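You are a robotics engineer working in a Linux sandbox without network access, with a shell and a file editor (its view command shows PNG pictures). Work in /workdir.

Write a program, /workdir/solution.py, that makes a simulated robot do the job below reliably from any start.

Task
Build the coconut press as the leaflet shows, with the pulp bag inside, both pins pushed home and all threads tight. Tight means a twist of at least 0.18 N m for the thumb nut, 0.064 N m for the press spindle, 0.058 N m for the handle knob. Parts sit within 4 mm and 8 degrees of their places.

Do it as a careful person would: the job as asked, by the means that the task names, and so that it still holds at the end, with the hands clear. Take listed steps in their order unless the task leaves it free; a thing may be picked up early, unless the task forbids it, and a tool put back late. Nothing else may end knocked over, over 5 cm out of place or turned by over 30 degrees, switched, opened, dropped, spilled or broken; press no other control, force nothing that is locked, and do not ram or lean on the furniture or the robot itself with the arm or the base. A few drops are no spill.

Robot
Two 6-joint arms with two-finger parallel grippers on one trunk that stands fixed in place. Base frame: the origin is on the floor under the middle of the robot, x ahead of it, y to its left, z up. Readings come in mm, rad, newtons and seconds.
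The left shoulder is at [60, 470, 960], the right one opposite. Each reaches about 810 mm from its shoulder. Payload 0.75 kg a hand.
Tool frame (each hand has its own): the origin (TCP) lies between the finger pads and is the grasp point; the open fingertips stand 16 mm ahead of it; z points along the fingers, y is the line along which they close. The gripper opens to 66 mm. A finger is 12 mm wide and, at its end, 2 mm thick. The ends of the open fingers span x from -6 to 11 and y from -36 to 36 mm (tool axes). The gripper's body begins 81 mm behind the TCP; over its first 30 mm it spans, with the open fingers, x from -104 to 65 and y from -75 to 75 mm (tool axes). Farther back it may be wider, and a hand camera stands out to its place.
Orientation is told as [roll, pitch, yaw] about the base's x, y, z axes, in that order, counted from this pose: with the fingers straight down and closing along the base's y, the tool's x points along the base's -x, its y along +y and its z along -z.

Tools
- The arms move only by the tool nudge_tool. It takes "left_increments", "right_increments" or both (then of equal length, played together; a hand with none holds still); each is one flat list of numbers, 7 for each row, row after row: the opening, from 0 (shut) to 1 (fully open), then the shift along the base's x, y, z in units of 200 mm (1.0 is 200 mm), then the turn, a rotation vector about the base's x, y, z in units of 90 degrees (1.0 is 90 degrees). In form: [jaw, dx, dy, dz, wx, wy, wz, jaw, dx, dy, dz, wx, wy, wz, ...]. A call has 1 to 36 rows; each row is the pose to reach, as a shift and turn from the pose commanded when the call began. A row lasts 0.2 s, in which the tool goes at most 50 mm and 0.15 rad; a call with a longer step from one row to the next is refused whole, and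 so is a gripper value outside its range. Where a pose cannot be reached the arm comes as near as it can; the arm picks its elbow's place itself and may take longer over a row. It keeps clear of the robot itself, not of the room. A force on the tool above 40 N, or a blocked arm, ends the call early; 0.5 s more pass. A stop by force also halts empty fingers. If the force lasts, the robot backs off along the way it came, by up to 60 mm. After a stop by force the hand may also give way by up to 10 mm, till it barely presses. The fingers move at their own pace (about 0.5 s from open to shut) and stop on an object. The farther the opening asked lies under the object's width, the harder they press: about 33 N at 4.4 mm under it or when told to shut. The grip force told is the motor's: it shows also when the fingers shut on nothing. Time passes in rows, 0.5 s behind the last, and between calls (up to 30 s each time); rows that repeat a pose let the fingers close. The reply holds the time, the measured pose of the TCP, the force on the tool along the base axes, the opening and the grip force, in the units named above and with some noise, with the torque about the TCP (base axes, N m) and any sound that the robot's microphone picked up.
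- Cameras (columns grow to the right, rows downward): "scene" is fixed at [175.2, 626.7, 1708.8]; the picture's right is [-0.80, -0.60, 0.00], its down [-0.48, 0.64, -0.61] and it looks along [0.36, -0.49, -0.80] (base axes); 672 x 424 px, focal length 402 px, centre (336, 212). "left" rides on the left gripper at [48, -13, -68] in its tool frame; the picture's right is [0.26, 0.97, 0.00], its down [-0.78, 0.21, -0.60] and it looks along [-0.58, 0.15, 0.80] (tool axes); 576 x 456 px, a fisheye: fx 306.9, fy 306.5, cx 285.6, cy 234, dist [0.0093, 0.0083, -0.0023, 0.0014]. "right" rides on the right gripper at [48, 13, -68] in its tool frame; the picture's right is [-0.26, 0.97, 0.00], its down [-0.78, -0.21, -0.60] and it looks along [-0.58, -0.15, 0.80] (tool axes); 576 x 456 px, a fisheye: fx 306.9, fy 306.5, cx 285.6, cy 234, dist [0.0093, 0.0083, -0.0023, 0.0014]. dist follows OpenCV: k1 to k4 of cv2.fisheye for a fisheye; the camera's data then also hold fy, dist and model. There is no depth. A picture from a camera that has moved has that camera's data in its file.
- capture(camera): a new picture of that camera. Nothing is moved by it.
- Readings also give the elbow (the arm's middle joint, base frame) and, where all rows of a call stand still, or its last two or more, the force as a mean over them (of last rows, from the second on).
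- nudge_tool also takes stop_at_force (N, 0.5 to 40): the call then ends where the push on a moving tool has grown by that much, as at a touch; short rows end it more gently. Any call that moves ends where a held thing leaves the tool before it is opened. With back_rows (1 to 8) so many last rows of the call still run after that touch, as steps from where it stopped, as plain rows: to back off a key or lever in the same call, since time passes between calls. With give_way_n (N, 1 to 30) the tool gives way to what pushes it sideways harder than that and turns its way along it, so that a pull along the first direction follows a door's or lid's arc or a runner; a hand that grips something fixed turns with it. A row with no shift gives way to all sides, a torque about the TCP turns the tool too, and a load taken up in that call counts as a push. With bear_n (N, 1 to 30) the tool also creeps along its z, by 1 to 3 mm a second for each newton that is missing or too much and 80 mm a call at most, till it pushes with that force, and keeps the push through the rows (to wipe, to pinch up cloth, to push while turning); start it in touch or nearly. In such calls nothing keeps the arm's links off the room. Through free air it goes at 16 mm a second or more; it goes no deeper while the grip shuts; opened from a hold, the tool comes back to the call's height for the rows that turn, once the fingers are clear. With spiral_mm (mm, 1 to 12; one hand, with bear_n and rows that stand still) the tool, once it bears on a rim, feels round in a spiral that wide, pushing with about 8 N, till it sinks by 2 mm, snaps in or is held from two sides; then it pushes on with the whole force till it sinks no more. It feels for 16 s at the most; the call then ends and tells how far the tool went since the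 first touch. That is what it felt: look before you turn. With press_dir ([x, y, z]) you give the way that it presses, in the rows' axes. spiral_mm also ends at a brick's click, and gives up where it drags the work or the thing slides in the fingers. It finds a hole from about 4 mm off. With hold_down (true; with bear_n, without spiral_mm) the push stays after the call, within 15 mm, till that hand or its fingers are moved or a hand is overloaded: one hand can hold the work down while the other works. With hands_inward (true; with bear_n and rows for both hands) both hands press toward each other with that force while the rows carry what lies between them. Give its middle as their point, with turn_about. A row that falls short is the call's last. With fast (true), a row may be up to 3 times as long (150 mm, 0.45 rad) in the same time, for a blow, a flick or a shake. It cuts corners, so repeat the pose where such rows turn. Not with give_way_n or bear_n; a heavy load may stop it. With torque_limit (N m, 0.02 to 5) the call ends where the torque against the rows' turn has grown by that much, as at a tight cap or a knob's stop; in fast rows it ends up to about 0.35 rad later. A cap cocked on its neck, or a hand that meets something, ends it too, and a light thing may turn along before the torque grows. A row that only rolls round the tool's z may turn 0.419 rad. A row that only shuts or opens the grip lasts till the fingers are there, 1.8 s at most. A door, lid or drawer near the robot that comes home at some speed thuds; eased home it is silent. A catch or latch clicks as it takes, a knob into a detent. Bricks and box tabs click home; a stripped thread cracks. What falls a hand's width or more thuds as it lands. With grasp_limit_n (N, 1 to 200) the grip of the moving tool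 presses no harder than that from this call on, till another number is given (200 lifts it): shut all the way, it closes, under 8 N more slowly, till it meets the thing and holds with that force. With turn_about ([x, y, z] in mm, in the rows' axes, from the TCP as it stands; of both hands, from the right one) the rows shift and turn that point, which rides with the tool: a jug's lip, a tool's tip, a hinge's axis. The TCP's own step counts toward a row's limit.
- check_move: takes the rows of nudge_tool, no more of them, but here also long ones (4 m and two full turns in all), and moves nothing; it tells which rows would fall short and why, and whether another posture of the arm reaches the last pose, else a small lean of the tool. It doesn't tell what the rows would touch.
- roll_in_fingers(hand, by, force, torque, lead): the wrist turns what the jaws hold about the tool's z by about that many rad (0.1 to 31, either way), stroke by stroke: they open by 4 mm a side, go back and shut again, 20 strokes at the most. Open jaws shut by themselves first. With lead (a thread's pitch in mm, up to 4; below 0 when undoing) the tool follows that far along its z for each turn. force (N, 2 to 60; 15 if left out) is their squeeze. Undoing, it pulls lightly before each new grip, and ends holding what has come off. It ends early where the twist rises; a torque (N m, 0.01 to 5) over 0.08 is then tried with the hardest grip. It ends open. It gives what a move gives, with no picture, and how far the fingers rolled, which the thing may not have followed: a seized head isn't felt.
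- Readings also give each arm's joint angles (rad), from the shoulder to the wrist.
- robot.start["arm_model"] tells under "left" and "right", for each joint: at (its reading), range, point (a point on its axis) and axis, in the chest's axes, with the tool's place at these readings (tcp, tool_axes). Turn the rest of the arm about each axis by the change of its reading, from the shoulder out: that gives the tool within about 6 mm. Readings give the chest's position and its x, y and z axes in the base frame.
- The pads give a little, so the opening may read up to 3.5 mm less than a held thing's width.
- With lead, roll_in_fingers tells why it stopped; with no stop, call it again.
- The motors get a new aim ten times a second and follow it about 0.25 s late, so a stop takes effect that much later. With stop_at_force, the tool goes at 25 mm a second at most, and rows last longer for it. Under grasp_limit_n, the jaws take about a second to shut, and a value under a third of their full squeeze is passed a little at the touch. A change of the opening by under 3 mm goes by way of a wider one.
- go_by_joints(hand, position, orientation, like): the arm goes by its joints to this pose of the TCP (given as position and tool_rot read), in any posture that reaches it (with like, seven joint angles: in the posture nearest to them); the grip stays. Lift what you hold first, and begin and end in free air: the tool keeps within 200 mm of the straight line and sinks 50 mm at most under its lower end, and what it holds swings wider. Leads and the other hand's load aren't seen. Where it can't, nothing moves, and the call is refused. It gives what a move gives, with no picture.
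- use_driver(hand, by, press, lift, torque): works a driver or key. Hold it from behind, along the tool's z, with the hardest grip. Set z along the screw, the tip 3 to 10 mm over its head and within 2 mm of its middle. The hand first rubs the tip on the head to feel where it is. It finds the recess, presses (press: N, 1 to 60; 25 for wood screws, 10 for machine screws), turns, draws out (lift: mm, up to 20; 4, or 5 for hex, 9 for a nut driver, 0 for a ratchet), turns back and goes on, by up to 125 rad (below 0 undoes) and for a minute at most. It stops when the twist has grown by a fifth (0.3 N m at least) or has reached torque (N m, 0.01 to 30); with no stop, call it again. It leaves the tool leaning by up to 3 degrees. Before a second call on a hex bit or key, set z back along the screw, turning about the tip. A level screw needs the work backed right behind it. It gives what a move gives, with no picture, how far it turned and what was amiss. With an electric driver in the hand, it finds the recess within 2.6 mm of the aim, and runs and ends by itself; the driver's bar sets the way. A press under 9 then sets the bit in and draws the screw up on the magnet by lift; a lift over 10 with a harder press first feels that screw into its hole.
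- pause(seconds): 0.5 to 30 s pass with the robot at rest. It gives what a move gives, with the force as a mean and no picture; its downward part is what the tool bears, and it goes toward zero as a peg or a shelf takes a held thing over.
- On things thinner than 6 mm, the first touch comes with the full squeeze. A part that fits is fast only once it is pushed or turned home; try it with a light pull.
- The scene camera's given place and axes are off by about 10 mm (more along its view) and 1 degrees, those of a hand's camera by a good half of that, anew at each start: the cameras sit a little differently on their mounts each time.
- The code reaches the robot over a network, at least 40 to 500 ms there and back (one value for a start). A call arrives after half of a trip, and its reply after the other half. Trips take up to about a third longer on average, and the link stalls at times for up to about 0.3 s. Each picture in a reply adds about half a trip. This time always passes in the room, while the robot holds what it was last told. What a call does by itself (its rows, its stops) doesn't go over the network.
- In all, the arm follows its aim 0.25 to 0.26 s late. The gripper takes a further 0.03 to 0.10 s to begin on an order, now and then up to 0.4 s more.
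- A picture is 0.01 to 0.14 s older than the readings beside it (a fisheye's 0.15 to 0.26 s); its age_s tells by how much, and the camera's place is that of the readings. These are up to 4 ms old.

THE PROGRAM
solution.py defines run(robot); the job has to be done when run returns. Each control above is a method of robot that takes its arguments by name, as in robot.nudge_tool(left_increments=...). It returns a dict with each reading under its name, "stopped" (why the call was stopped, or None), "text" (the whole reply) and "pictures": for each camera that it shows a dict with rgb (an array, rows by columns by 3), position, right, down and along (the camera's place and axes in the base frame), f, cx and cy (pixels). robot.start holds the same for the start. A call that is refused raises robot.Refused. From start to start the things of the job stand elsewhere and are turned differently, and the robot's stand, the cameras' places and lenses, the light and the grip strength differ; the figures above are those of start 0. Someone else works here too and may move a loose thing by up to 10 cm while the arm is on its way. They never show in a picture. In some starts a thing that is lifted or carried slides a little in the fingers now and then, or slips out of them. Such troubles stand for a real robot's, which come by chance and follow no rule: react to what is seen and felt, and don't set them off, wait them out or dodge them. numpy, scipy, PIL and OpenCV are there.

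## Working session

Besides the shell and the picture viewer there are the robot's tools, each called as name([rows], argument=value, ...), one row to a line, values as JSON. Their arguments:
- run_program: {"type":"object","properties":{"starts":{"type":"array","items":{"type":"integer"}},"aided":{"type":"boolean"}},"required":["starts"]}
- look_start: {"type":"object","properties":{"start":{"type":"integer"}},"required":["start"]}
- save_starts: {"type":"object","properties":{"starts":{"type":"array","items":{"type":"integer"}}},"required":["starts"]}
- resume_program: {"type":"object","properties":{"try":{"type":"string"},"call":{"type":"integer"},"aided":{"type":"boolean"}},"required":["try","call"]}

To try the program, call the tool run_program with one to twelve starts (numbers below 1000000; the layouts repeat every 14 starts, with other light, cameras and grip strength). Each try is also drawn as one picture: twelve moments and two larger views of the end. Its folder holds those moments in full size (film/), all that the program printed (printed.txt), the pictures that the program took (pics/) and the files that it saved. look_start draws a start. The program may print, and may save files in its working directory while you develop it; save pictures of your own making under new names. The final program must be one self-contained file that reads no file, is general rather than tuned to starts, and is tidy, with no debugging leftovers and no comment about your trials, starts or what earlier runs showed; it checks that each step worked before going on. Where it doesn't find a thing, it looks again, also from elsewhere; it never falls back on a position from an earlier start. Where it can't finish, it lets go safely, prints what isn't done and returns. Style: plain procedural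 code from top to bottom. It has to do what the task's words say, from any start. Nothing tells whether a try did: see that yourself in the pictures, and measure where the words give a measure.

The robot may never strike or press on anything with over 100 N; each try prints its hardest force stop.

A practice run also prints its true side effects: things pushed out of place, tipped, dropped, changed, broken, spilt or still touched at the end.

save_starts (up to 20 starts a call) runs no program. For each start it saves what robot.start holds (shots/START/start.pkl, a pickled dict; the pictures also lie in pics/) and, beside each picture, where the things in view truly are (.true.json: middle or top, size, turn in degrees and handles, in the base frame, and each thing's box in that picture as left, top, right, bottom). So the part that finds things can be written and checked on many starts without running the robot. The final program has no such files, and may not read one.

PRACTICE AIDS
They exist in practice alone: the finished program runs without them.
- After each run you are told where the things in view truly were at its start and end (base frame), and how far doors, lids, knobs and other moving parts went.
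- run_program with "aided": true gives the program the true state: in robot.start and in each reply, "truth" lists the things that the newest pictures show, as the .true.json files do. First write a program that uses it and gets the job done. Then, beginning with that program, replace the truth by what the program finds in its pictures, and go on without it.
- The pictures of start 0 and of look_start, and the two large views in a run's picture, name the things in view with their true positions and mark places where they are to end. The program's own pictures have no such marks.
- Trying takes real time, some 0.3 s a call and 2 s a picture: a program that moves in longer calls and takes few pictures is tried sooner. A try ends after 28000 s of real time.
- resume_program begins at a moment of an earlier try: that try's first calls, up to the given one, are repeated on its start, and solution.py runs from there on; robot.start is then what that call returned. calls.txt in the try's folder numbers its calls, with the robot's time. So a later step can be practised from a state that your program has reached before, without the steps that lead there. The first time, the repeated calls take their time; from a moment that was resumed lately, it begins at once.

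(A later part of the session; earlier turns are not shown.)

```bash
cd /workdir/src; wc -l *.py; cat a_core.py g_hold.py
```

```text
   269 a_core.py
   130 b_shapes.py
   348 c_see.py
   169 d_find.py
   245 e_move.py
   195 f_survey.py
   281 g_hold.py
   172 h_fit.py
   464 i_build.py
  2273 total
"""Build the coconut press with two arms, guided by the two hand cameras.

Lengths are in mm, angles in rad, poses are 4 x 4 matrices. The arms are read with an error of some degrees, so one
Kalman filter keeps the errors of both arms and the poses of all parts, fed by fitting edge models to the pictures.
"""
import cv2
import numpy as np
from scipy.spatial.transform import Rotation

HANDS = ('left', 'right')
OTHER = {'left': 'right', 'right': 'left'}
SIDE = {'left': -1, 'right': 1}
SHOULDER = {'left': np.array([60., 470, 960]), 'right': np.array([60., -470, 960])}
ELBOW_OFFSET, LINK, WRIST_TO_TCP, FULL_OPEN = 59.55, 300., 199.74, 66.
JOINT_LOW = np.array([-0.9, -1.3, 0.2, -2.3, 0.22, -2.9])
JOINT_HIGH = np.array([1.7, 1.21, 2.85, 2.3, 2.08, 2.9])
JOINT_STIFFNESS = np.array([200., 265, 227, 78, 37, 10.4]) * 1000
JOINT_PLAY = np.array([2., 1.6, 2, 3, 3, 4]) / 1000
JOINT_FRICTION = np.array([2.4, 6.5, 6, 2.4, 3.2, 2.8]) / 1000
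SAG = np.array([[0, 54, 0, 0, 0, 0], [0, 46.5, 18.5, 0, 0, 0], [0, 22, 9, 41, 23.5, 0]]) / 1e6
LEARN_LIMIT = np.array([[1, 6, 3, 1, 1, 1], [1.5, 6, 3, 1, 1, 1]]) / 1000
WEIGHTS = {'column': 1, 'pan': 0.9, 'dish': 1.1, 'barrel': 1.2, 'bag': 1.5, 'disc': 0.8, 'bar': 2}
REACH = 597.
PAD = np.array([3., 0, 9])
TABLE = 740.
DEG = np.pi / 180
UP = np.array([0., 0, 1])
inv, norm = np.linalg.inv, np.linalg.norm

RIG = {}
ARM = {}
PART = {}
FILTER = {}


class Failed(Exception):
    """A step did not work."""


def note(*words, seen=None):  #DEV
    pass  #DEV


# ---------------------------------------------------------------- poses and kinematics

def shift(v):
    v = np.asarray(v, float)
    T = np.tile(np.eye(4), v.shape[:-1] + (1, 1))
    T[..., :3, 3] = v
    return T


def turn(axis, angle):
    angle = np.asarray(angle, float)
    T = np.tile(np.eye(4), angle.shape + (1, 1))
    i, j = (axis + 1) % 3, (axis + 2) % 3
    T[..., i, i] = T[..., j, j] = np.cos(angle)
    T[..., j, i] = np.sin(angle)
    T[..., i, j] = -T[..., j, i]
    return T


def spin(vector):
    T = np.eye(4)
    T[:3, :3] = cv2.Rodrigues(np.array(vector, float))[0]
    return T


def apply(T, points):
    """Points (n x 3) carried by one pose or by a stack of poses."""
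    return points @ np.swapaxes(T[..., :3, :3], -1, -2) + T[..., None, :3, 3]


def at(T, point):
    return T[..., :3, :3] @ np.asarray(point, float) + T[..., :3, 3]


def twisted(T, twist):
    """The pose shifted by twist[:3] and turned about its own origin by twist[3:]."""
    out = spin(twist[3:]) @ T
    out[:3, 3] = T[:3, 3] + twist[:3]
    return out


def twist_between(A, B):
    return np.r_[B[:3, 3] - A[:3, 3], Rotation.from_matrix(B[:3, :3] @ A[:3, :3].T).as_rotvec()]


def lever(offset):
    """Matrix that turns a twist about one point into the same twist about a point that far off."""
    M = np.eye(6)
    M[:3, 3:] = np.cross(np.eye(3), offset).T
    return M


def tool_pose(point, heading, tilt, roll=0.):
    """Fingers down, then leant by tilt so that they point toward heading."""
    return shift(point) @ turn(2, heading) @ turn(1, -np.asarray(tilt)) @ turn(2, roll) @ turn(1, np.pi)


def frames(h, q):
    """The frames of the six joints and of the tool."""
    s = SIDE[h]
    out = [shift(SHOULDER[h]) @ turn(2, s * q[..., 0])]
    out.append(out[-1] @ turn(1, q[..., 1]))
    out.append(out[-1] @ shift((ELBOW_OFFSET, 0, LINK)) @ turn(1, q[..., 2] - np.pi / 2))
    out.append(out[-1] @ shift((LINK, 0, 0)) @ turn(0, s * q[..., 3]))
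    out.append(out[-1] @ turn(1, q[..., 4]))
    out.append(out[-1] @ turn(0, s * q[..., 5]))
    out.append(out[-1] @ shift((WRIST_TO_TCP, 0, 0)) @ turn(1, np.pi / 2))
    return out


def forward(h, q):
    return frames(h, q)[6]


def inverse(h, T):
    """Joint angles for tool poses, and how far the wrist then is from the shoulder."""
    wrist = T[..., :3, 3] - WRIST_TO_TCP * T[..., :3, 2] - SHOULDER[h]
    far, upper, crook = norm(wrist, axis=-1), np.hypot(ELBOW_OFFSET, LINK), np.arctan2(ELBOW_OFFSET, LINK)
    waist = np.arctan2(wrist[..., 1], wrist[..., 0])
    bend = np.arccos(np.clip((far ** 2 - upper ** 2 - LINK ** 2) / (2 * upper * LINK), -1, 1))
    shoulder = np.arccos(wrist[..., 2] / far) - np.arctan2(LINK * np.sin(bend), upper + LINK * np.cos(bend)) - crook
    M = turn(1, np.pi / 2 - shoulder - bend - crook) @ turn(2, -waist) @ T @ turn(1, -np.pi / 2)
    s = SIDE[h]
    return np.stack([s * waist, shoulder, bend + crook, s * np.arctan2(M[..., 1, 0], -M[..., 2, 0]),
                     np.arccos(np.clip(M[..., 0, 0], -1, 1)), s * np.arctan2(M[..., 0, 1], M[..., 0, 2])], -1), far


def jacobian(h, q, point):
    """Twist of the hand about the point, per joint angle."""
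    F = frames(h, q)
    s = SIDE[h]
    axes = np.array([s * F[0][:3, 2], F[1][:3, 1], F[2][:3, 1], s * F[3][:3, 0], F[4][:3, 1], s * F[5][:3, 0]])
    return np.r_[np.cross(axes, point - np.array([T[:3, 3] for T in F[:6]])).T, axes.T]


# ---------------------------------------------------------------- talking to the robot

def take_reply(reply):
    """Keep a reply; the coarse joint readings are refined by the finer reading of the tool's pose."""
    RIG['reply'] = reply
    for h in HANDS:
        q = np.delete(reply[h + '_joint angles'], 2)
        read = shift(reply[h + '_position']) @ turn(1, np.pi)
        read[:3, :3] = Rotation.from_euler('xyz', reply[h + '_tool_rot']).as_matrix() @ read[:3, :3]
        T = forward(h, q)
        weight = np.repeat([10., 2000], 3)
        rows = np.r_[jacobian(h, q, T[:3, 3]) * weight[:, None], 1600 * np.eye(6)]
        q = q + np.linalg.lstsq(rows, np.r_[twist_between(T, read) * weight, np.zeros(6)], rcond=None)[0]
        ARM[h].update(read=q, width=reply[h + '_width'])


def joint_error(h):
    """What the true joint angles have beyond their readings."""
    x = FILTER['x'][ARM[h]['slot']]
    return x[6:12] + x[12:]


def joints(h):
    return ARM[h]['read'] + joint_error(h)


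def tool(h):
    return forward(h, joints(h))


def lead(h, q, way):
    """How far the command must be ahead of joints that move in the given directions, against sag and friction."""
    F = frames(h, q)
    arms = np.diff([jacobian(h, q, F[k][:3, 3])[2] for k in (2, 3, 6)], axis=0, prepend=0)
    sag = (SAG * arms).sum(0) + WEIGHTS.get(str(held(h)).split()[0], 0) * arms.sum(0) / JOINT_STIFFNESS
    friction = JOINT_FRICTION + (0, 0.53 * abs(sag[1]), 0, 0, 0, 0)
    learnt = ARM[h]['learnt']
    return learnt[0] + sag + way * (friction + learnt[1])


def renew_command(h, rise=0.):
    """Rows count from the last command, which is not read back: replace it by a known one. In free air that is exact."""
    q = ARM[h]['read']
    T = shift(rise * UP) @ forward(h, q + lead(h, q, 0))
    angles = Rotation.from_matrix((T @ turn(1, np.pi))[:3, :3]).as_euler('xyz')
    try:
        take_reply(RIG['robot'].go_by_joints(hand=h, position=T[:3, 3].tolist(), orientation=angles.tolist()))
        ARM[h].update(command=T, exact=rise > 0 and not fell_short())
    except RIG['robot'].Refused:
        note('REFUSED renew')  #DEV
        ARM[h].update(command=forward(h, q), exact=False)


def fell_short():
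    return bool(RIG['reply'].get('stopped')) or 'out of reach' in RIG['reply'].get('text', '')


def play(h, commands):
    """Send joint commands, one a row. Tells whether they ran to their end."""
    arm = ARM[h]
    poses = [arm['command']]
    for T in forward(h, np.array(commands)):
        last, gap = poses[-1], twist_between(poses[-1], T)
        count = int(max(norm(gap[:3]) / 49, norm(gap[3:]) / 0.148)) + 1
        poses += [twisted(last, gap * (i + 1) / count) for i in range(count)]
    for first in range(1, len(poses), 36):
        batch = poses[first:first + 36]
        rows = [np.r_[arm['jaw'] / FULL_OPEN, twist_between(arm['command'], T) / np.repeat([200, np.pi / 2], 3)]
                for T in batch]
        take_reply(RIG['robot'].nudge_tool(**{h + '_increments': np.ravel(rows).tolist()}))
        arm['command'] = batch[-1]
        if fell_short():
            note('STOPPED', RIG['reply']['stopped'], [l for l in RIG['reply']['text'].split('\n') if 'reach' in l])  #DEV
            slipped = held(h) and 'left the tool' in str(RIG['reply']['stopped'])
            renew_command(h)
            if slipped:
                lose(held(h))
            return False
    return True


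def send(h, path, rate=0.):
    """Go through true joint angles, one a row, and end with no strain on the joints."""
    arm = ARM[h]
    path = np.vstack([arm['read'], path - joint_error(h)])
    ways = [np.zeros(6)]
    for step in np.diff(path, axis=0):
        ways.append(np.clip(ways[-1] + step / 0.0008, -1, 1))
    commands = [q + lead(h, q, way) for q, way in zip(path, ways[1:2] + ways[1:])]
    if not play(h, commands + [commands[-1], path[-1] + lead(h, path[-1], 0)]):
        return False
    miss = rate * np.clip(path[-1] - arm['read'], -0.008, 0.008) * (np.abs(ways[-1]) > 0.99)
    arm['learnt'] = np.clip(arm['learnt'] + np.array([miss, miss * ways[-1]]) / 2, -LEARN_LIMIT, LEARN_LIMIT)
    return True


def joint_line(h, start, end, pace=1.):
    """Joint angles from start to end, one a row, easing in and out."""
    probe = forward(h, np.linspace(start, end, 9))
    steps = np.array([twist_between(A, B) for A, B in zip(probe, probe[1:])])
    rows = 8 * max(norm(steps[:, :3], axis=1).max() / 44, norm(steps[:, 3:], axis=1).max() / 0.138) / pace
    weights = np.r_[0.5, np.ones(int(rows)), 0.5, 0.15]
    return start + np.outer(np.cumsum(weights) / weights.sum(), end - start)


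def set_jaw(h, opening, force=200):
    """Open or shut the fingers; the arm keeps its command."""
    if opening and ARM[h]['jaw'] == min(opening, FULL_OPEN):
        return
    ARM[h]['jaw'] = min(opening, FULL_OPEN)
    rows = [ARM[h]['jaw'] / FULL_OPEN, 0, 0, 0, 0, 0, 0] * 2
    take_reply(RIG['robot'].nudge_tool(**{h + '_increments': rows}, grasp_limit_n=force))
    if fell_short():
        renew_command(h)


def start_up(robot):
    """Set up the state, and give each arm a command that is known exactly."""
    cv2.setNumThreads(1)
    RIG.update(robot=robot, random=np.random.default_rng(0))
    PART.clear()
    spread = np.tile(np.r_[4, 4, 6, [0.01] * 3, [0.014] * 3, [0.04] * 3, JOINT_PLAY], 2)
    FILTER.update(x=np.zeros(36), cov=np.diag(spread ** 2))
    for k, h in enumerate(HANDS):
        ARM[h] = dict(slot=np.arange(18) + 18 * k, jaw=FULL_OPEN, learnt=np.zeros((2, 6)), seen_from=np.zeros(6),
                      gain=np.ones(3))
    take_reply(robot.start)
    for h in HANDS:
        renew_command(h, 3)



# ---------------------------------------------------------------- choosing a grasp, and taking hold

BACK_OFF = 45.
ROUND, TWOFOLD, ONE_WAY = np.arange(0, 360, 15), (0, 180), (0,)
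STEEP, ANY_TILT = np.arange(-45, 46, 5), np.arange(-70, 71, 5)


def hold(point, heading, width, cost=0., lean=0):
    """point: where the fingertips' lowest corner goes. lean: how far the fingers close off level. In degrees."""
    return shift(point) @ turn(2, heading * DEG) @ turn(0, lean * DEG), width, cost


def rim(radius, z, wall, angles=(90,), cost=0.):
    return [hold((radius * np.cos(a * DEG), radius * np.sin(a * DEG), z), a + way, wall, cost)
            for a in angles for way in (-90, 90)]


# For each kind: the turns that leave it alike, the tilts of the tool, the squeeze in N, and the holds.
HOLDS = {
    'base': (ONE_WAY, STEEP, 200, [hold((*c, 32), a, 30) for c in SOCKETS for a in (0, 90, 180, 270)]),
    'column': (TWOFOLD, np.arange(-100, 101, 10), 200,
               [hold((0, 0, z), a, 14, abs(z - 70) / 60) for z in (52, 70, 90, 110, 122) for a in (0, 90)]),
    'pin': (ROUND, np.r_[-140:-19:5, 20:141:5], 200, [hold((0, 0, z), 0, 16, abs(z - 44) / 15) for z in (35, 44, 49)]),
    'cup': (ROUND, ANY_TILT, 15, [hold((0, 0, 16), 0, 53)] + rim(26, 16, 1.5, cost=1.5)),
    'sieve': (ROUND, ANY_TILT, 15, [hold((0, 0, 11), 0, 56.2)] + rim(26.5, 12, 3.2, cost=1)),
    'pan': (ONE_WAY, STEEP, 200, rim(57.4, 8, 1.8, range(-45, 226, 15))),
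    'dish': (ROUND, STEEP, 200, rim(51.75, 15, 1.5)),
    'barrel': (ROUND, STEEP, 200, rim(46.45, 52, 1.7)),
    'bag': (ROUND, ANY_TILT, 200, [hold((0, 0, 42), 0, 16)]),
    'disc': (ROUND, ANY_TILT, 200, [hold((0, 0, 22), 0, 32)]),
    'bar': (TWOFOLD, ANY_TILT, 200, [hold((x, 0, 2.5 + 0.3 * abs(lean)), 0, 30, (x / 25) ** 2 + abs(lean) / 4, lean)
                                     for x in range(-45, 46, 15) for lean in (-15, -8, 0, 8, 15)]),
    'washer': (ROUND, ANY_TILT, 20, [hold((0, 0, 0.7), 0, 21.6)]),
    'nut': (ROUND, ANY_TILT, 20, [hold((0, 0, 2), 0, 27.4)]),
    'spindle': (ROUND, np.arange(-130, 131, 5), 200,
                [hold((0, 0, 47), 0, 26.2), hold((0, 0, 52), 0, 26.2, 0.5), hold((0, 0, 22), 0, 13.8, 1.5)]),
    'handle': (TWOFOLD, ANY_TILT, 200, [hold((0, 0, 1.5), 0, 23.4)] + [
        hold((x, 0, 1.5 + 0.2 * abs(lean)), 0, 14, abs(x) / 50 + abs(lean) / 4, lean)
        for x in (-45, -25, 25, 45) for lean in (-15, 0, 15)]),
    'knob': (ROUND, ANY_TILT, 20, [hold((0, 0, 3), 0, 24)]),
}


def grasps(name):
    """Tool poses in the part's frame, by like turn and by grasp, with each grasp's width and cost."""
    kind = name.split()[0]
    turns, tilts, _, holds = HOLDS[kind]
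    places, widths, costs = zip(*holds)
    tilts = tilts * DEG
    rise = np.outer((16 - PAD[2]) * np.abs(np.cos(tilts)) + 5 * np.abs(np.sin(tilts)), UP)
    poses = np.vstack([place @ tool_pose(rise, 0, tilts) @ shift(-PAD) for place in places])
    slant = {'pin': 0.7 * (tilts < 0), 'column': 1.5 * np.cos(tilts - 0.1) ** 4}.get(kind, np.minimum(2.5 * tilts ** 2, 4))
    return turn(2, np.multiply(turns, DEG))[:, None] @ poses, np.repeat(widths, len(tilts)), np.add.outer(costs, slant).ravel()


def gape(width):
    return min(width + 13, FULL_OPEN)


def backed(T, far, upward=True):
    """Tool poses drawn back, and up in the plane between the fingers."""
    way = upward * (UP - T[..., :3, 1] * T[..., 2:3, 1]) - T[..., :3, 2]
    return shift(far * way / (norm(way, axis=-1, keepdims=True) + 1e-9)) @ T


def grasp_costs(h, name, T, lift, watch=None):
    """The cost of each grasp for coming to the part at that pose, and for moving it from there by lift."""
    poses, widths, _ = grasps(name)
    costs, part = np.zeros(poses.shape[:2]), PART[name]
    PART[name] = dict(part, T=T, holder=None, lost=False)
    for width in set(widths):
        tools = (T @ poses[:, widths == width]).reshape(-1, 4, 4)
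        cost = effort(h, tools, width + 7)
        for share, U, opening, skip in ((0.5, backed(tools, 12), gape(width), ()), (0.5, backed(tools, BACK_OFF), gape(width), ()),
                                        (0.3, shift(lift / 2) @ tools, width, (name,)), (0.5, shift(lift) @ tools, width, (name,))):
            fine = np.isfinite(cost)
            cost[fine] += share * effort(h, U[fine], opening, skip)
        if watch:
            cost[fine] += blindness(h, shift(0.8 * lift) @ tools[fine], watch)
        costs[:, widths == width] = cost.reshape(len(poses), -1)
    PART[name] = part
    return costs


def reach_for(h, name, grasp, width, tolerance=1.):
    """Bring the open fingers round the part, looking at it on the way."""
    set_jaw(h, max(gape(width), 40))
    expected, upward = pose(name) @ grasp, not held(OTHER[h])
    travel(h, backed(expected, BACK_OFF, upward))
    for far in (BACK_OFF, 17):
        if far < BACK_OFF:
            set_jaw(h, gape(width))
            glide(h, backed(pose(name) @ grasp, far, upward))
        if not spot(sight(h), name, far / 25, far / 10) and far == BACK_OFF:
            PART['base']['doubt'], PART[name]['doubt'] = PART[name]['built'], not PART[name]['holder']
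            raise Failed('the %s is not where it was' % name)
        if norm(at(pose(name) @ grasp, PAD) - at(expected, PAD)) > 12:
            raise Failed('the %s has moved' % name)
    T = pose(name) @ grasp
    glide(h, T, 5)
    trim(h, T, PAD, tolerance)


def grip(h, name, grasp, width):
    """Shut the fingers on the part, which settles between them."""
    off = twist_between(np.eye(4), inv(tool(h) @ shift(PAD)) @ pose(name) @ grasp @ shift(PAD)) * (1, 0, 1, 0, 1, 0)
    set_jaw(h, 0, HOLDS[name.split()[0]][2])
    note('grip', name, ARM[h]['width'], width, off[:3])  #DEV
    if not -4.5 < ARM[h]['width'] - width < (7 if width < 5 else 3):
        let_go(h, width)
        PART[name]['doubt'] = True
        raise Failed('the fingers missed the %s' % name)
    put(name, twisted(shift(PAD), off) @ shift(-PAD) @ inv(grasp), (0.3, 0.3, 0.3, 0, 0, 0), h)
    loosen(name, np.array([0.7, 1.3 * (width < 5), 0.7, 0.02, 0.03, 0.02]) + abs(grasp[2, 1]) * np.array([6, 6, 6, 0.6, 0, 0.5]), PAD)
    PART[name].update(width=min(ARM[h]['width'], width), built=False)


def lose(name):
    put(name, pose(name), LOOSE)
    PART[name].update(lost=True, doubt=True)
    raise Failed('the %s slipped out of the fingers' % name)


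def is_held(pic, name):
    """Feel for the part in the fingers and look at it: it may have slid, and a squat one may have swung across them."""
    h = pic['hand']
    if ARM[h]['width'] < PART[name]['width'] - 4:
        return False
    if name.split()[0] in ('nut', 'knob'):
        across = pic['tool'] @ shift((4, 0, 12)) @ turn(1, (-np.pi / 2, np.pi / 2)) @ shift(-7.5 * UP)
        match, _, T = ranked([fit([pic], name, T, np.diag(LOOSE ** 2))[::-1] for T in across])[0]
        if match > max(measure(pic, name)[0] + 0.08, 0.78):
            note('SWIVEL', name, match)  #DEV
            put(name, inv(pic['tool']) @ T, LOOSE / 3, h)
    return spot(pic, name, 1.5, 4) or spot(pic, name, 7)


def check_hold(h):
    """Make sure that the hand still has its part. Gives the picture."""
    name, pic = held(h), sight(h)
    if not is_held(pic, name) and ARM[h]['width'] < max(PART[name]['width'] - 4, 3):
        lose(name)
    return pic


def let_go(h, width, far=BACK_OFF):
    """Open the fingers and draw them back."""
    if held(h):
        put(held(h), pose(held(h)), LOOSE * (0.5, 0.5, 0.5, 0.3, 0.3, 0.3))
    T, upward = tool(h), not held(OTHER[h])
    slacken('base', 0.7 * (norm((T - pose('base'))[:2, 3]) < 150))
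    set_jaw(h, width + 8)
    glide(h, backed(T, 18, upward), 5)
    set_jaw(h, max(gape(width), 30))
    glide(h, backed(T, far, upward))


def pick(h, name, grasp, width):
    park(OTHER[h])
    reach_for(h, name, grasp, width)
    grip(h, name, grasp, width)
    T, (aside, along, _) = tool(h), misfit(name) if PART[name]['tries'] else (np.inf,) * 3
    way = seats(name)[0][:3, 2] * max(FITS[name.split()[0]][0] + 18 - along, 15) if aside < 8 else 43 * UP
    for far in np.linspace(0, norm(way), 4 if name.startswith('column') or aside < 8 else 2)[1:]:
        glide(h, shift(far * way / norm(way)) @ T, 6, True)
    if not is_held(sight(h), name) and (name != 'bag' or ARM[h]['width'] < 6):
        glide(h, shift(5 * way / norm(way)) @ T, 6, True)
        lose(name)


def best_grasp(name, start, goals, lift, watch=None):
    """The cheapest hand and grasp to take the part from start to one of the goals: cost, hand, grasp and width."""
    poses, widths, own = grasps(name)
    options = []
    for h in HANDS:
        cost = grasp_costs(h, name, start, 45 * UP) + own
        if np.isfinite(cost).any():
            cost = cost + np.min([grasp_costs(h, name, goal, lift, watch).min(0) for goal in goals], axis=0)
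        i, k = np.unravel_index(cost.argmin(), cost.shape)
        options.append((cost[i, k], h, poses[i, k], widths[k]))
    note('grasp', name, [(o[1], round(float(o[0]), 1), round(np.arccos(-o[2][2, 2]) / DEG)) for o in options])  #DEV
    return min(options, key=lambda option: option[0])


def free_spots(name, keep_out=(), rest=np.eye(4)):
    """Poses on level ground with room for the part and the fingers, where both hands reach them or the nearer one does."""
    spots, form = np.dstack([MAP, ground(MAP)])[::2, ::2], shape_of(name)
    floor, half = spots[..., 2].copy(), int(form['radius'] / CELL / 2) + 4
    room = 3 * np.minimum(spots[..., 0] - table_front() - 4, 540 - np.abs(spots[..., 1]))
    for other, T in [(n, pose(n)) for n, part in PART.items() if n != name and not part['lost']] + list(keep_out):
        solids = shape_of(other)['solids'][other in ('rack', 'board'):]
        room = np.minimum(room, distance(apply(inv(T), spots), solids - (0, 0, 0, 0, 0, 80, 0)))
    far = [norm(spots - SHOULDER[h], axis=-1) for h in (nearer_hand(name), OTHER[nearer_hand(name)])]
    both, one = np.maximum(*far), np.abs(far[0] - 440)
    yaws, out = np.unique(np.arange(0, 180, 30) * (form['turns'] if rest[2, 2] > 0.99 else 2)), []
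    for lie in turn(2, yaws * DEG) @ rest:
        patch = np.zeros((2 * half + 1,) * 2, np.uint8)
        cv2.fillConvexPoly(patch, np.int32(surround(name, lie, 7)[:, 1::-1] / CELL / 2 + half + 0.5), 1)
        gap = cv2.erode(room, patch) * (cv2.dilate(floor, patch) == cv2.erode(floor, patch))
        cost = np.where(gap > 5, 4 * np.maximum(28 - gap, 0), np.inf)
        for aim in [both, one] + [both, both, both, one] * (len(yaws) == 1):
            if np.isfinite(cost.min()):
                best = spots.reshape(-1, 3)[np.argmin(cost + aim)]
                cost[norm(spots - best, axis=-1) < 45] = np.inf
                out.append(shift(best) @ lie)
    return out


def nearer_hand(name):
    return min(HANDS, key=lambda h: norm(pose(name)[:3, 3] - SHOULDER[h]))


def lay_down(h):
    """Lay what the hand holds on a free place; a small part may be let go aslant, as it rights itself."""
    name = held(h)
    size = shape_of(name)['radius']
    places = np.reshape(free_spots(name, (), rests_of(name, size > 30)[-1]), (-1, 1, 1, 4, 4))
    turns, slants = turn(2, DEG * np.array(HOLDS[name.split()[0]][0]))[:, None], np.linspace(-1, 1, 7)
    swivels = shift(PAD) @ turn(1, slants * min(20 / size, 0.8)) @ shift(-PAD)
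    tools = (shift(np.outer(1 + 6 * np.abs(slants), UP)) @ places @ turns @ inv(PART[name]['T']) @ swivels).reshape(-1, 4, 4)
    cost = effort(h, tools, ARM[h]['width'] + 8, (name,)) + strain(h, shift(30 * UP) @ tools)
    cost += np.resize(6 * np.abs(slants), len(cost))
    if not np.isfinite(cost).any():
        raise Failed('there is no place to lay down the %s' % name)
    note('LAY', name, cost.min(), tools[cost.argmin()][:3, 3])  #DEV
    park(OTHER[h])
    travel(h, shift(30 * UP) @ tools[cost.argmin()])
    glide(h, tools[cost.argmin()], 5, True)
    let_go(h, ARM[h]['width'] + 1)
    PART[name]['doubt'] = True


def table_front():
    return pose('rack')[0, 3] - 200


def plan_hand_over(name, goals, lift, watch):
    """A grasp for each hand, and a pose in the air at which the part goes from the one to the other."""
    poses, widths, own = grasps(name)
    meetings = np.tile(np.eye(4), (900, 1, 1))
    meetings[:, :3, :3] = Rotation.random(900, random_state=1).as_matrix()
    meetings = shift((330, 0, 1020)) @ meetings @ shift(-at(poses, PAD).mean((0, 1)))
    behind = np.hstack([at(poses[0], (3, 0, z)) for z in (9, -20)])
    behind[:, [0, 3]] *= len(poses) < 3
    crowding = 4 * np.exp(-norm(behind[:, None] - behind, axis=-1) / 30)
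    best = (np.inf,)
    for h in HANDS:
        first = grasp_costs(h, name, pose(name), 45 * UP) + own
        second = np.min([grasp_costs(OTHER[h], name, goal, lift, watch).min(0) for goal in goals], axis=0) + own
        pairs = first.min(0)[:, None] + second
        for k, m in zip(*np.unravel_index(np.argsort(pairs + crowding, axis=None)[:500], pairs.shape)):
            if pairs[k, m] + 1.5 >= best[0]:
                continue
            giving = poses[first[:, k].argmin(), k]
            gaps = np.min([gap_between(hand_balls(h, backed(giving, a, False)[None], widths[k] + 8),
                                       hand_balls(OTHER[h], backed(poses[:, m], b, False), gape(widths[m]) + b / 3))
                           for a, b in ((0, 0), (25, 0), (0, 20), (0, BACK_OFF))], axis=0)
            for j in np.argsort(-gaps)[:min(np.sum(gaps > 3), 3)]:
                both = (h, giving), (OTHER[h], poses[j, m])
                cost = pairs[k, m] + 4 * np.exp(-gaps[j] / 7) + sum(
                    strain(hand, backed(meetings @ grasp, far, False)) / 2 + 0.2 * (1 + (meetings @ grasp)[:, 2, 2]) ** 2
                    for hand, grasp in both for far in (0, BACK_OFF))
                for i in np.argsort(cost)[:5]:
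                    arms = [balls(hand, inverse(hand, meetings[i:i + 1] @ grasp)[0], 30) for hand, grasp in both]
                    if cost[i] < best[0] and min(gaps_to_room(*arm, (name,)).min() for arm in arms) > 25 and gap_between(*arms) > -3:
                        best = cost[i], h, giving, widths[k], meetings[i], poses[j, m], widths[m]
                        note('  meet', cost[i], gaps[j], at(giving, PAD), giving[:3, 2], at(poses[j, m], PAD), poses[j, m][:3, 2])  #DEV
    return best


def hand_over(name, h, giving, first_width, meeting, taking, width):
    pick(h, name, giving, first_width)
    travel(h, meeting @ inv(PART[name]['T']))
    check_hold(h)
    reach_for(OTHER[h], name, taking, width)
    grip(OTHER[h], name, taking, width)
    let_go(h, first_width)
    park(h)
    check_hold(OTHER[h])
```

```bash
cd /workdir/src; cat h_fit.py
```

```text
# ---------------------------------------------------------------- putting parts in their places

# For each kind: how far it goes into its place, by how many degrees it may be rocked there, and the parts that guide it.
FITS = {'column': (39, 3, ['base']), 'pin': (35.5, 4, ['base', 'column #']), 'cup': (3, 4, ['base']),
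        'sieve': (10, 4, ['base', 'cup']), 'pan': (8, 4, ['base']), 'dish': (15, 3, ['base', 'pan']),
        'barrel': (23, 3, ['base', 'dish']), 'bag': (68, 4, ['barrel']), 'disc': (29, 6, ['barrel']),
        'bar': (40, 1, ['column 1', 'column 2']), 'washer': (22, 12, ['column #']), 'nut': (16, 12, ['column #']),
        'spindle': (22, 8, ['bar']), 'handle': (24, 10, ['spindle']), 'knob': (11, 12, ['spindle', 'handle'])}
HAS_PLAY = ('cup', 'sieve', 'pan', 'dish', 'barrel', 'bag', 'disc')
# For each threaded kind: its pitch, its number of turns, the squeeze in N for tightening it, and the twist in N m that it gets.
THREADS = {'nut': (1.25, 6, 32, 0.28), 'spindle': (4, 4, 19, 0.14), 'knob': (1, 6, 19, 0.13)}


def look(pic, name, guides, *steps):
    """Correct a held part and its guides by a picture. Tells whether the place for it was seen."""
    if not spot(pic, name, 0.5) and name in HAS_PLAY + ('bar',):
        spot(pic, name, 2.5)
    return any([pic['base']] + [spot(pic, guide, *steps[:1 if guide.startswith('column') else 2])
                                for guide in guides if guide != 'base'])


def hover(h, find_goals, depth, guides, watched=False, to_turn=False):
    """Hold the part just outside its place, lined up by pictures of it and of the guides. Gives the goal."""
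    name = held(h)
    turns = turn(2, DEG * np.array(HOLDS[name.split()[0]][0]))

    def tools(height):
        return (np.array(find_goals())[:, None] @ turns @ shift(height * UP) @ inv(PART[name]['T'])).reshape(-1, 4, 4)

    cost = sum(effort(h, T, ARM[h]['width'] + 6, (name,), 7) for T in (tools(1), tools(depth + 14), backed(tools(0), 20)))
    cost += blindness(h, tools(depth + 10), 'base') * ('base' in guides)
    if not np.isfinite(cost.min()):
        lay_down(h)
        raise Failed('the %s could not be put in as it was held' % name)
    cost += np.exp((inverse(h, tools(depth + 9))[1] - REACH + 14) / 4)
    k = widest_arc(cost)[1] if to_turn else cost.argmin()
    park(OTHER[h])
    travel(h, tools(depth + (20 if strain(h, tools(depth + 20)[k]) < 2 else 14))[k])
    seen = look(check_hold(h), name, guides, 1, 3) or not guides
    glide(h, tools(depth + 9)[k], 5)
    place, way = at(find_goals()[0], 0.7 * depth * UP), (tools(0)[k] - tool(h))[:3, 3]
    views = side_views(OTHER[h], place, guides + [name], way) if watched or not seen else []
    for view in views:
        travel(OTHER[h], view)
        seen |= look(sight(OTHER[h]), name, guides, 0.5, 2)
    if not seen:
        PART['base']['doubt'] = True
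        raise Failed('the place for the %s was not seen' % name)
    eye = OTHER[h] if views else h
    if not views:
        look(sight(eye), name, guides, 0.5)
    glide(h, tools(depth + 4)[k], 5)
    for _ in range(bool(guides) + bool(views)):
        look(sight(eye), name, guides, 0.2)
        trim(h, tools(depth + 3)[k], PART[name]['T'][:3, 3], 0.5, find_goals()[0][:3, 2])
        note('  lined', twist_between(tools(depth + 3)[k], tool(h)) / np.repeat([1, DEG], 3))  #DEV
    return tools(0)[k] @ PART[name]['T']


def offset(h, goal):
    """Where the held part is, in the frame of its goal."""
    return at(inv(goal), pose(held(h))[:3, 3])


def wiggle(h, goal, radius, level):
    """Rub the part round in a spiral and rock it about its axis, while leaning on it."""
    name, share = held(h), np.linspace(0, 1, 30)
    size = np.minimum(1.5 * share + 0.15, np.minimum(1, 6 * (1 - share)))
    path = np.c_[radius * size * np.cos(19 * share), radius * size * np.sin(19 * share), np.full(30, level)]
    rock = FITS[name.split()[0]][1] * DEG * np.sqrt(radius / 2.2) * np.sin(4 * np.pi * share)
    poses = goal @ shift(path) @ turn(2, rock) @ inv(PART[name]['T'])
    send(h, np.vstack([joints(h), inverse(h, poses[np.isfinite(strain(h, poses))])[0]]))


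def slide_in(h, goal, push=4., slack=1.2, stride=7.):
    """Lower the held part along its axis till it is home. Where it sticks it is wiggled, and lifted for a new look."""
    def go_to(level):
        glide(h, goal @ shift(level * UP) @ inv(PART[held(h)]['T']), 2.5, True)

    stuck = 0
    while True:
        before = offset(h, goal)[2]
        aim = max(before - stride, -push)
        go_to(aim)
        after = offset(h, goal)[2]
        note('  slide', offset(h, goal), aim)  #DEV
        if after < slack and aim < -push / 2:
            return
        if before - after < 0.35 * (before - aim):
            stuck += 1
            if stuck > 4:
                raise Failed('the %s does not go in' % held(h))
            if stuck == 2:
                go_to(after + 4)
                check_hold(h)
                go_to(after + 3)
            wiggle(h, goal, 0.6 + 0.8 * stuck, after - push - stuck)
            note('  wiggled', offset(h, goal))  #DEV


def widest_arc(costs):
    """Among costs round a circle, the best run for a clockwise stroke: its worth, first index and number of steps."""
    worth = np.array([np.cumsum(1 - np.roll(costs[::-1], first + 1)[:21] / 4) for first in range(len(costs))])
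    first, steps = np.unravel_index(worth.argmax(), worth.shape)
    return worth.max(), first, steps


def swing(h, centre, grasp, start, end, drop=0.):
    """Carry the tool round the upright axis through centre, from one angle to another. Tells whether it got there."""
    shares = np.linspace(0, 1, int(abs(end - start) / 0.14) + 2)[1:]
    poses = shift(centre - np.outer(drop * shares, UP)) @ turn(2, start + (end - start) * shares) @ grasp
    return send(h, inverse(h, poses)[0])


def best_stroke(name, heights):
    """The hand, grasp and angles that turn the standing part farthest at each of the heights."""
    poses, widths, own = grasps(name)
    options, part = [], PART[name]
    for h in HANDS:
        costs = []
        for height in heights:
            PART[name] = dict(part, T=shift((*part['T'][:2, 3], height)))
            tools = PART[name]['T'] @ poses
            costs.append(effort(h, tools.reshape(-1, 4, 4), gape(widths[0]), (name,)).reshape(poses.shape[:2])
                         + np.exp((inverse(h, tools)[1] - REACH + 16) / 3))
        for k, cost in enumerate(np.max(costs, axis=0).T):
            worth, first, steps = widest_arc(cost)
            options.append((worth - 2 * own[k], h, poses[0, k], widths[k], ROUND[first] * DEG, (ROUND[first] - ROUND[steps]) * DEG))
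    PART[name] = part
    return max(options, key=lambda option: option[0])[1:]


def start_thread(h, goal):
    """Slide the held part onto its thread and give it a first turn."""
    name = held(h)
    pitch, turns = THREADS[name.split()[0]][:2]
    goal, grasp, start = shift(pitch * turns * UP) @ goal, inv(PART[name]['T']), yaw_of(goal)
    tools = goal @ turn(2, -ROUND * DEG) @ grasp
    free = np.isfinite(effort(h, tools, ARM[h]['width'] + 8, (name,), 7)) & (inverse(h, tools)[1] < REACH - 5)
    angle = ROUND[np.clip(np.argmin(np.r_[free, False]) - 2, 1, 12)] * DEG
    slide_in(h, goal, 4, 2.5)
    swing(h, pose(name)[:3, 3] - 3 * UP, inv(PART[name]['T']), start, start - angle, 1)
    PART[name]['slack'] = 2 * np.pi * (turns - 0.03) - angle
    note('  started', offset(h, goal), np.argmin(free), twist_on(h))  #DEV


def twist_on(h):
    """The twist against a clockwise turn about the upright, as the last joint feels it with little friction."""
    return forward(h, ARM[h]['read'])[:3, 2] @ RIG['reply'][h + '_moment'] / tool(h)[2, 2]


def stroke(h, name, grasp, start, end, slack):
    """Grip the part and turn it: lightly through the slack, else in short steps. Gives the angle and whether it is tight."""
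    pitch, _, squeeze, wanted = THREADS[name.split()[0]]
    centre, angle, twists = pose(name)[:3, 3], start, [0, 0]
    if slack > 0.3:
        squeeze, end = 16, max(end, start - slack)
    set_jaw(h, 0, squeeze)
    while ARM[h]['width'] > 15 and angle > end + 0.02 and min(twists[-2:]) < wanted:
        step = min(0.06 if twists[-1] > 0.6 * wanted else max(slack, 0.2), angle - end)
        drop = pitch * step / (2 * np.pi)
        free = swing(h, centre - 1.5 * UP, grasp, angle, angle - step, drop)
        centre, angle = centre - drop * UP, angle - step
        twists.append(twist_on(h))
        off = twist_between(shift(centre) @ turn(2, angle) @ grasp, tool(h))
        note('    step', step, twists[-1], off[:3], off[5] / DEG, ARM[h]['width'])  #DEV
        if not free or norm(off[:2]) > 3.5:
            angle += off[5]
            break
    return angle, min(twists[-2:]) >= wanted
```

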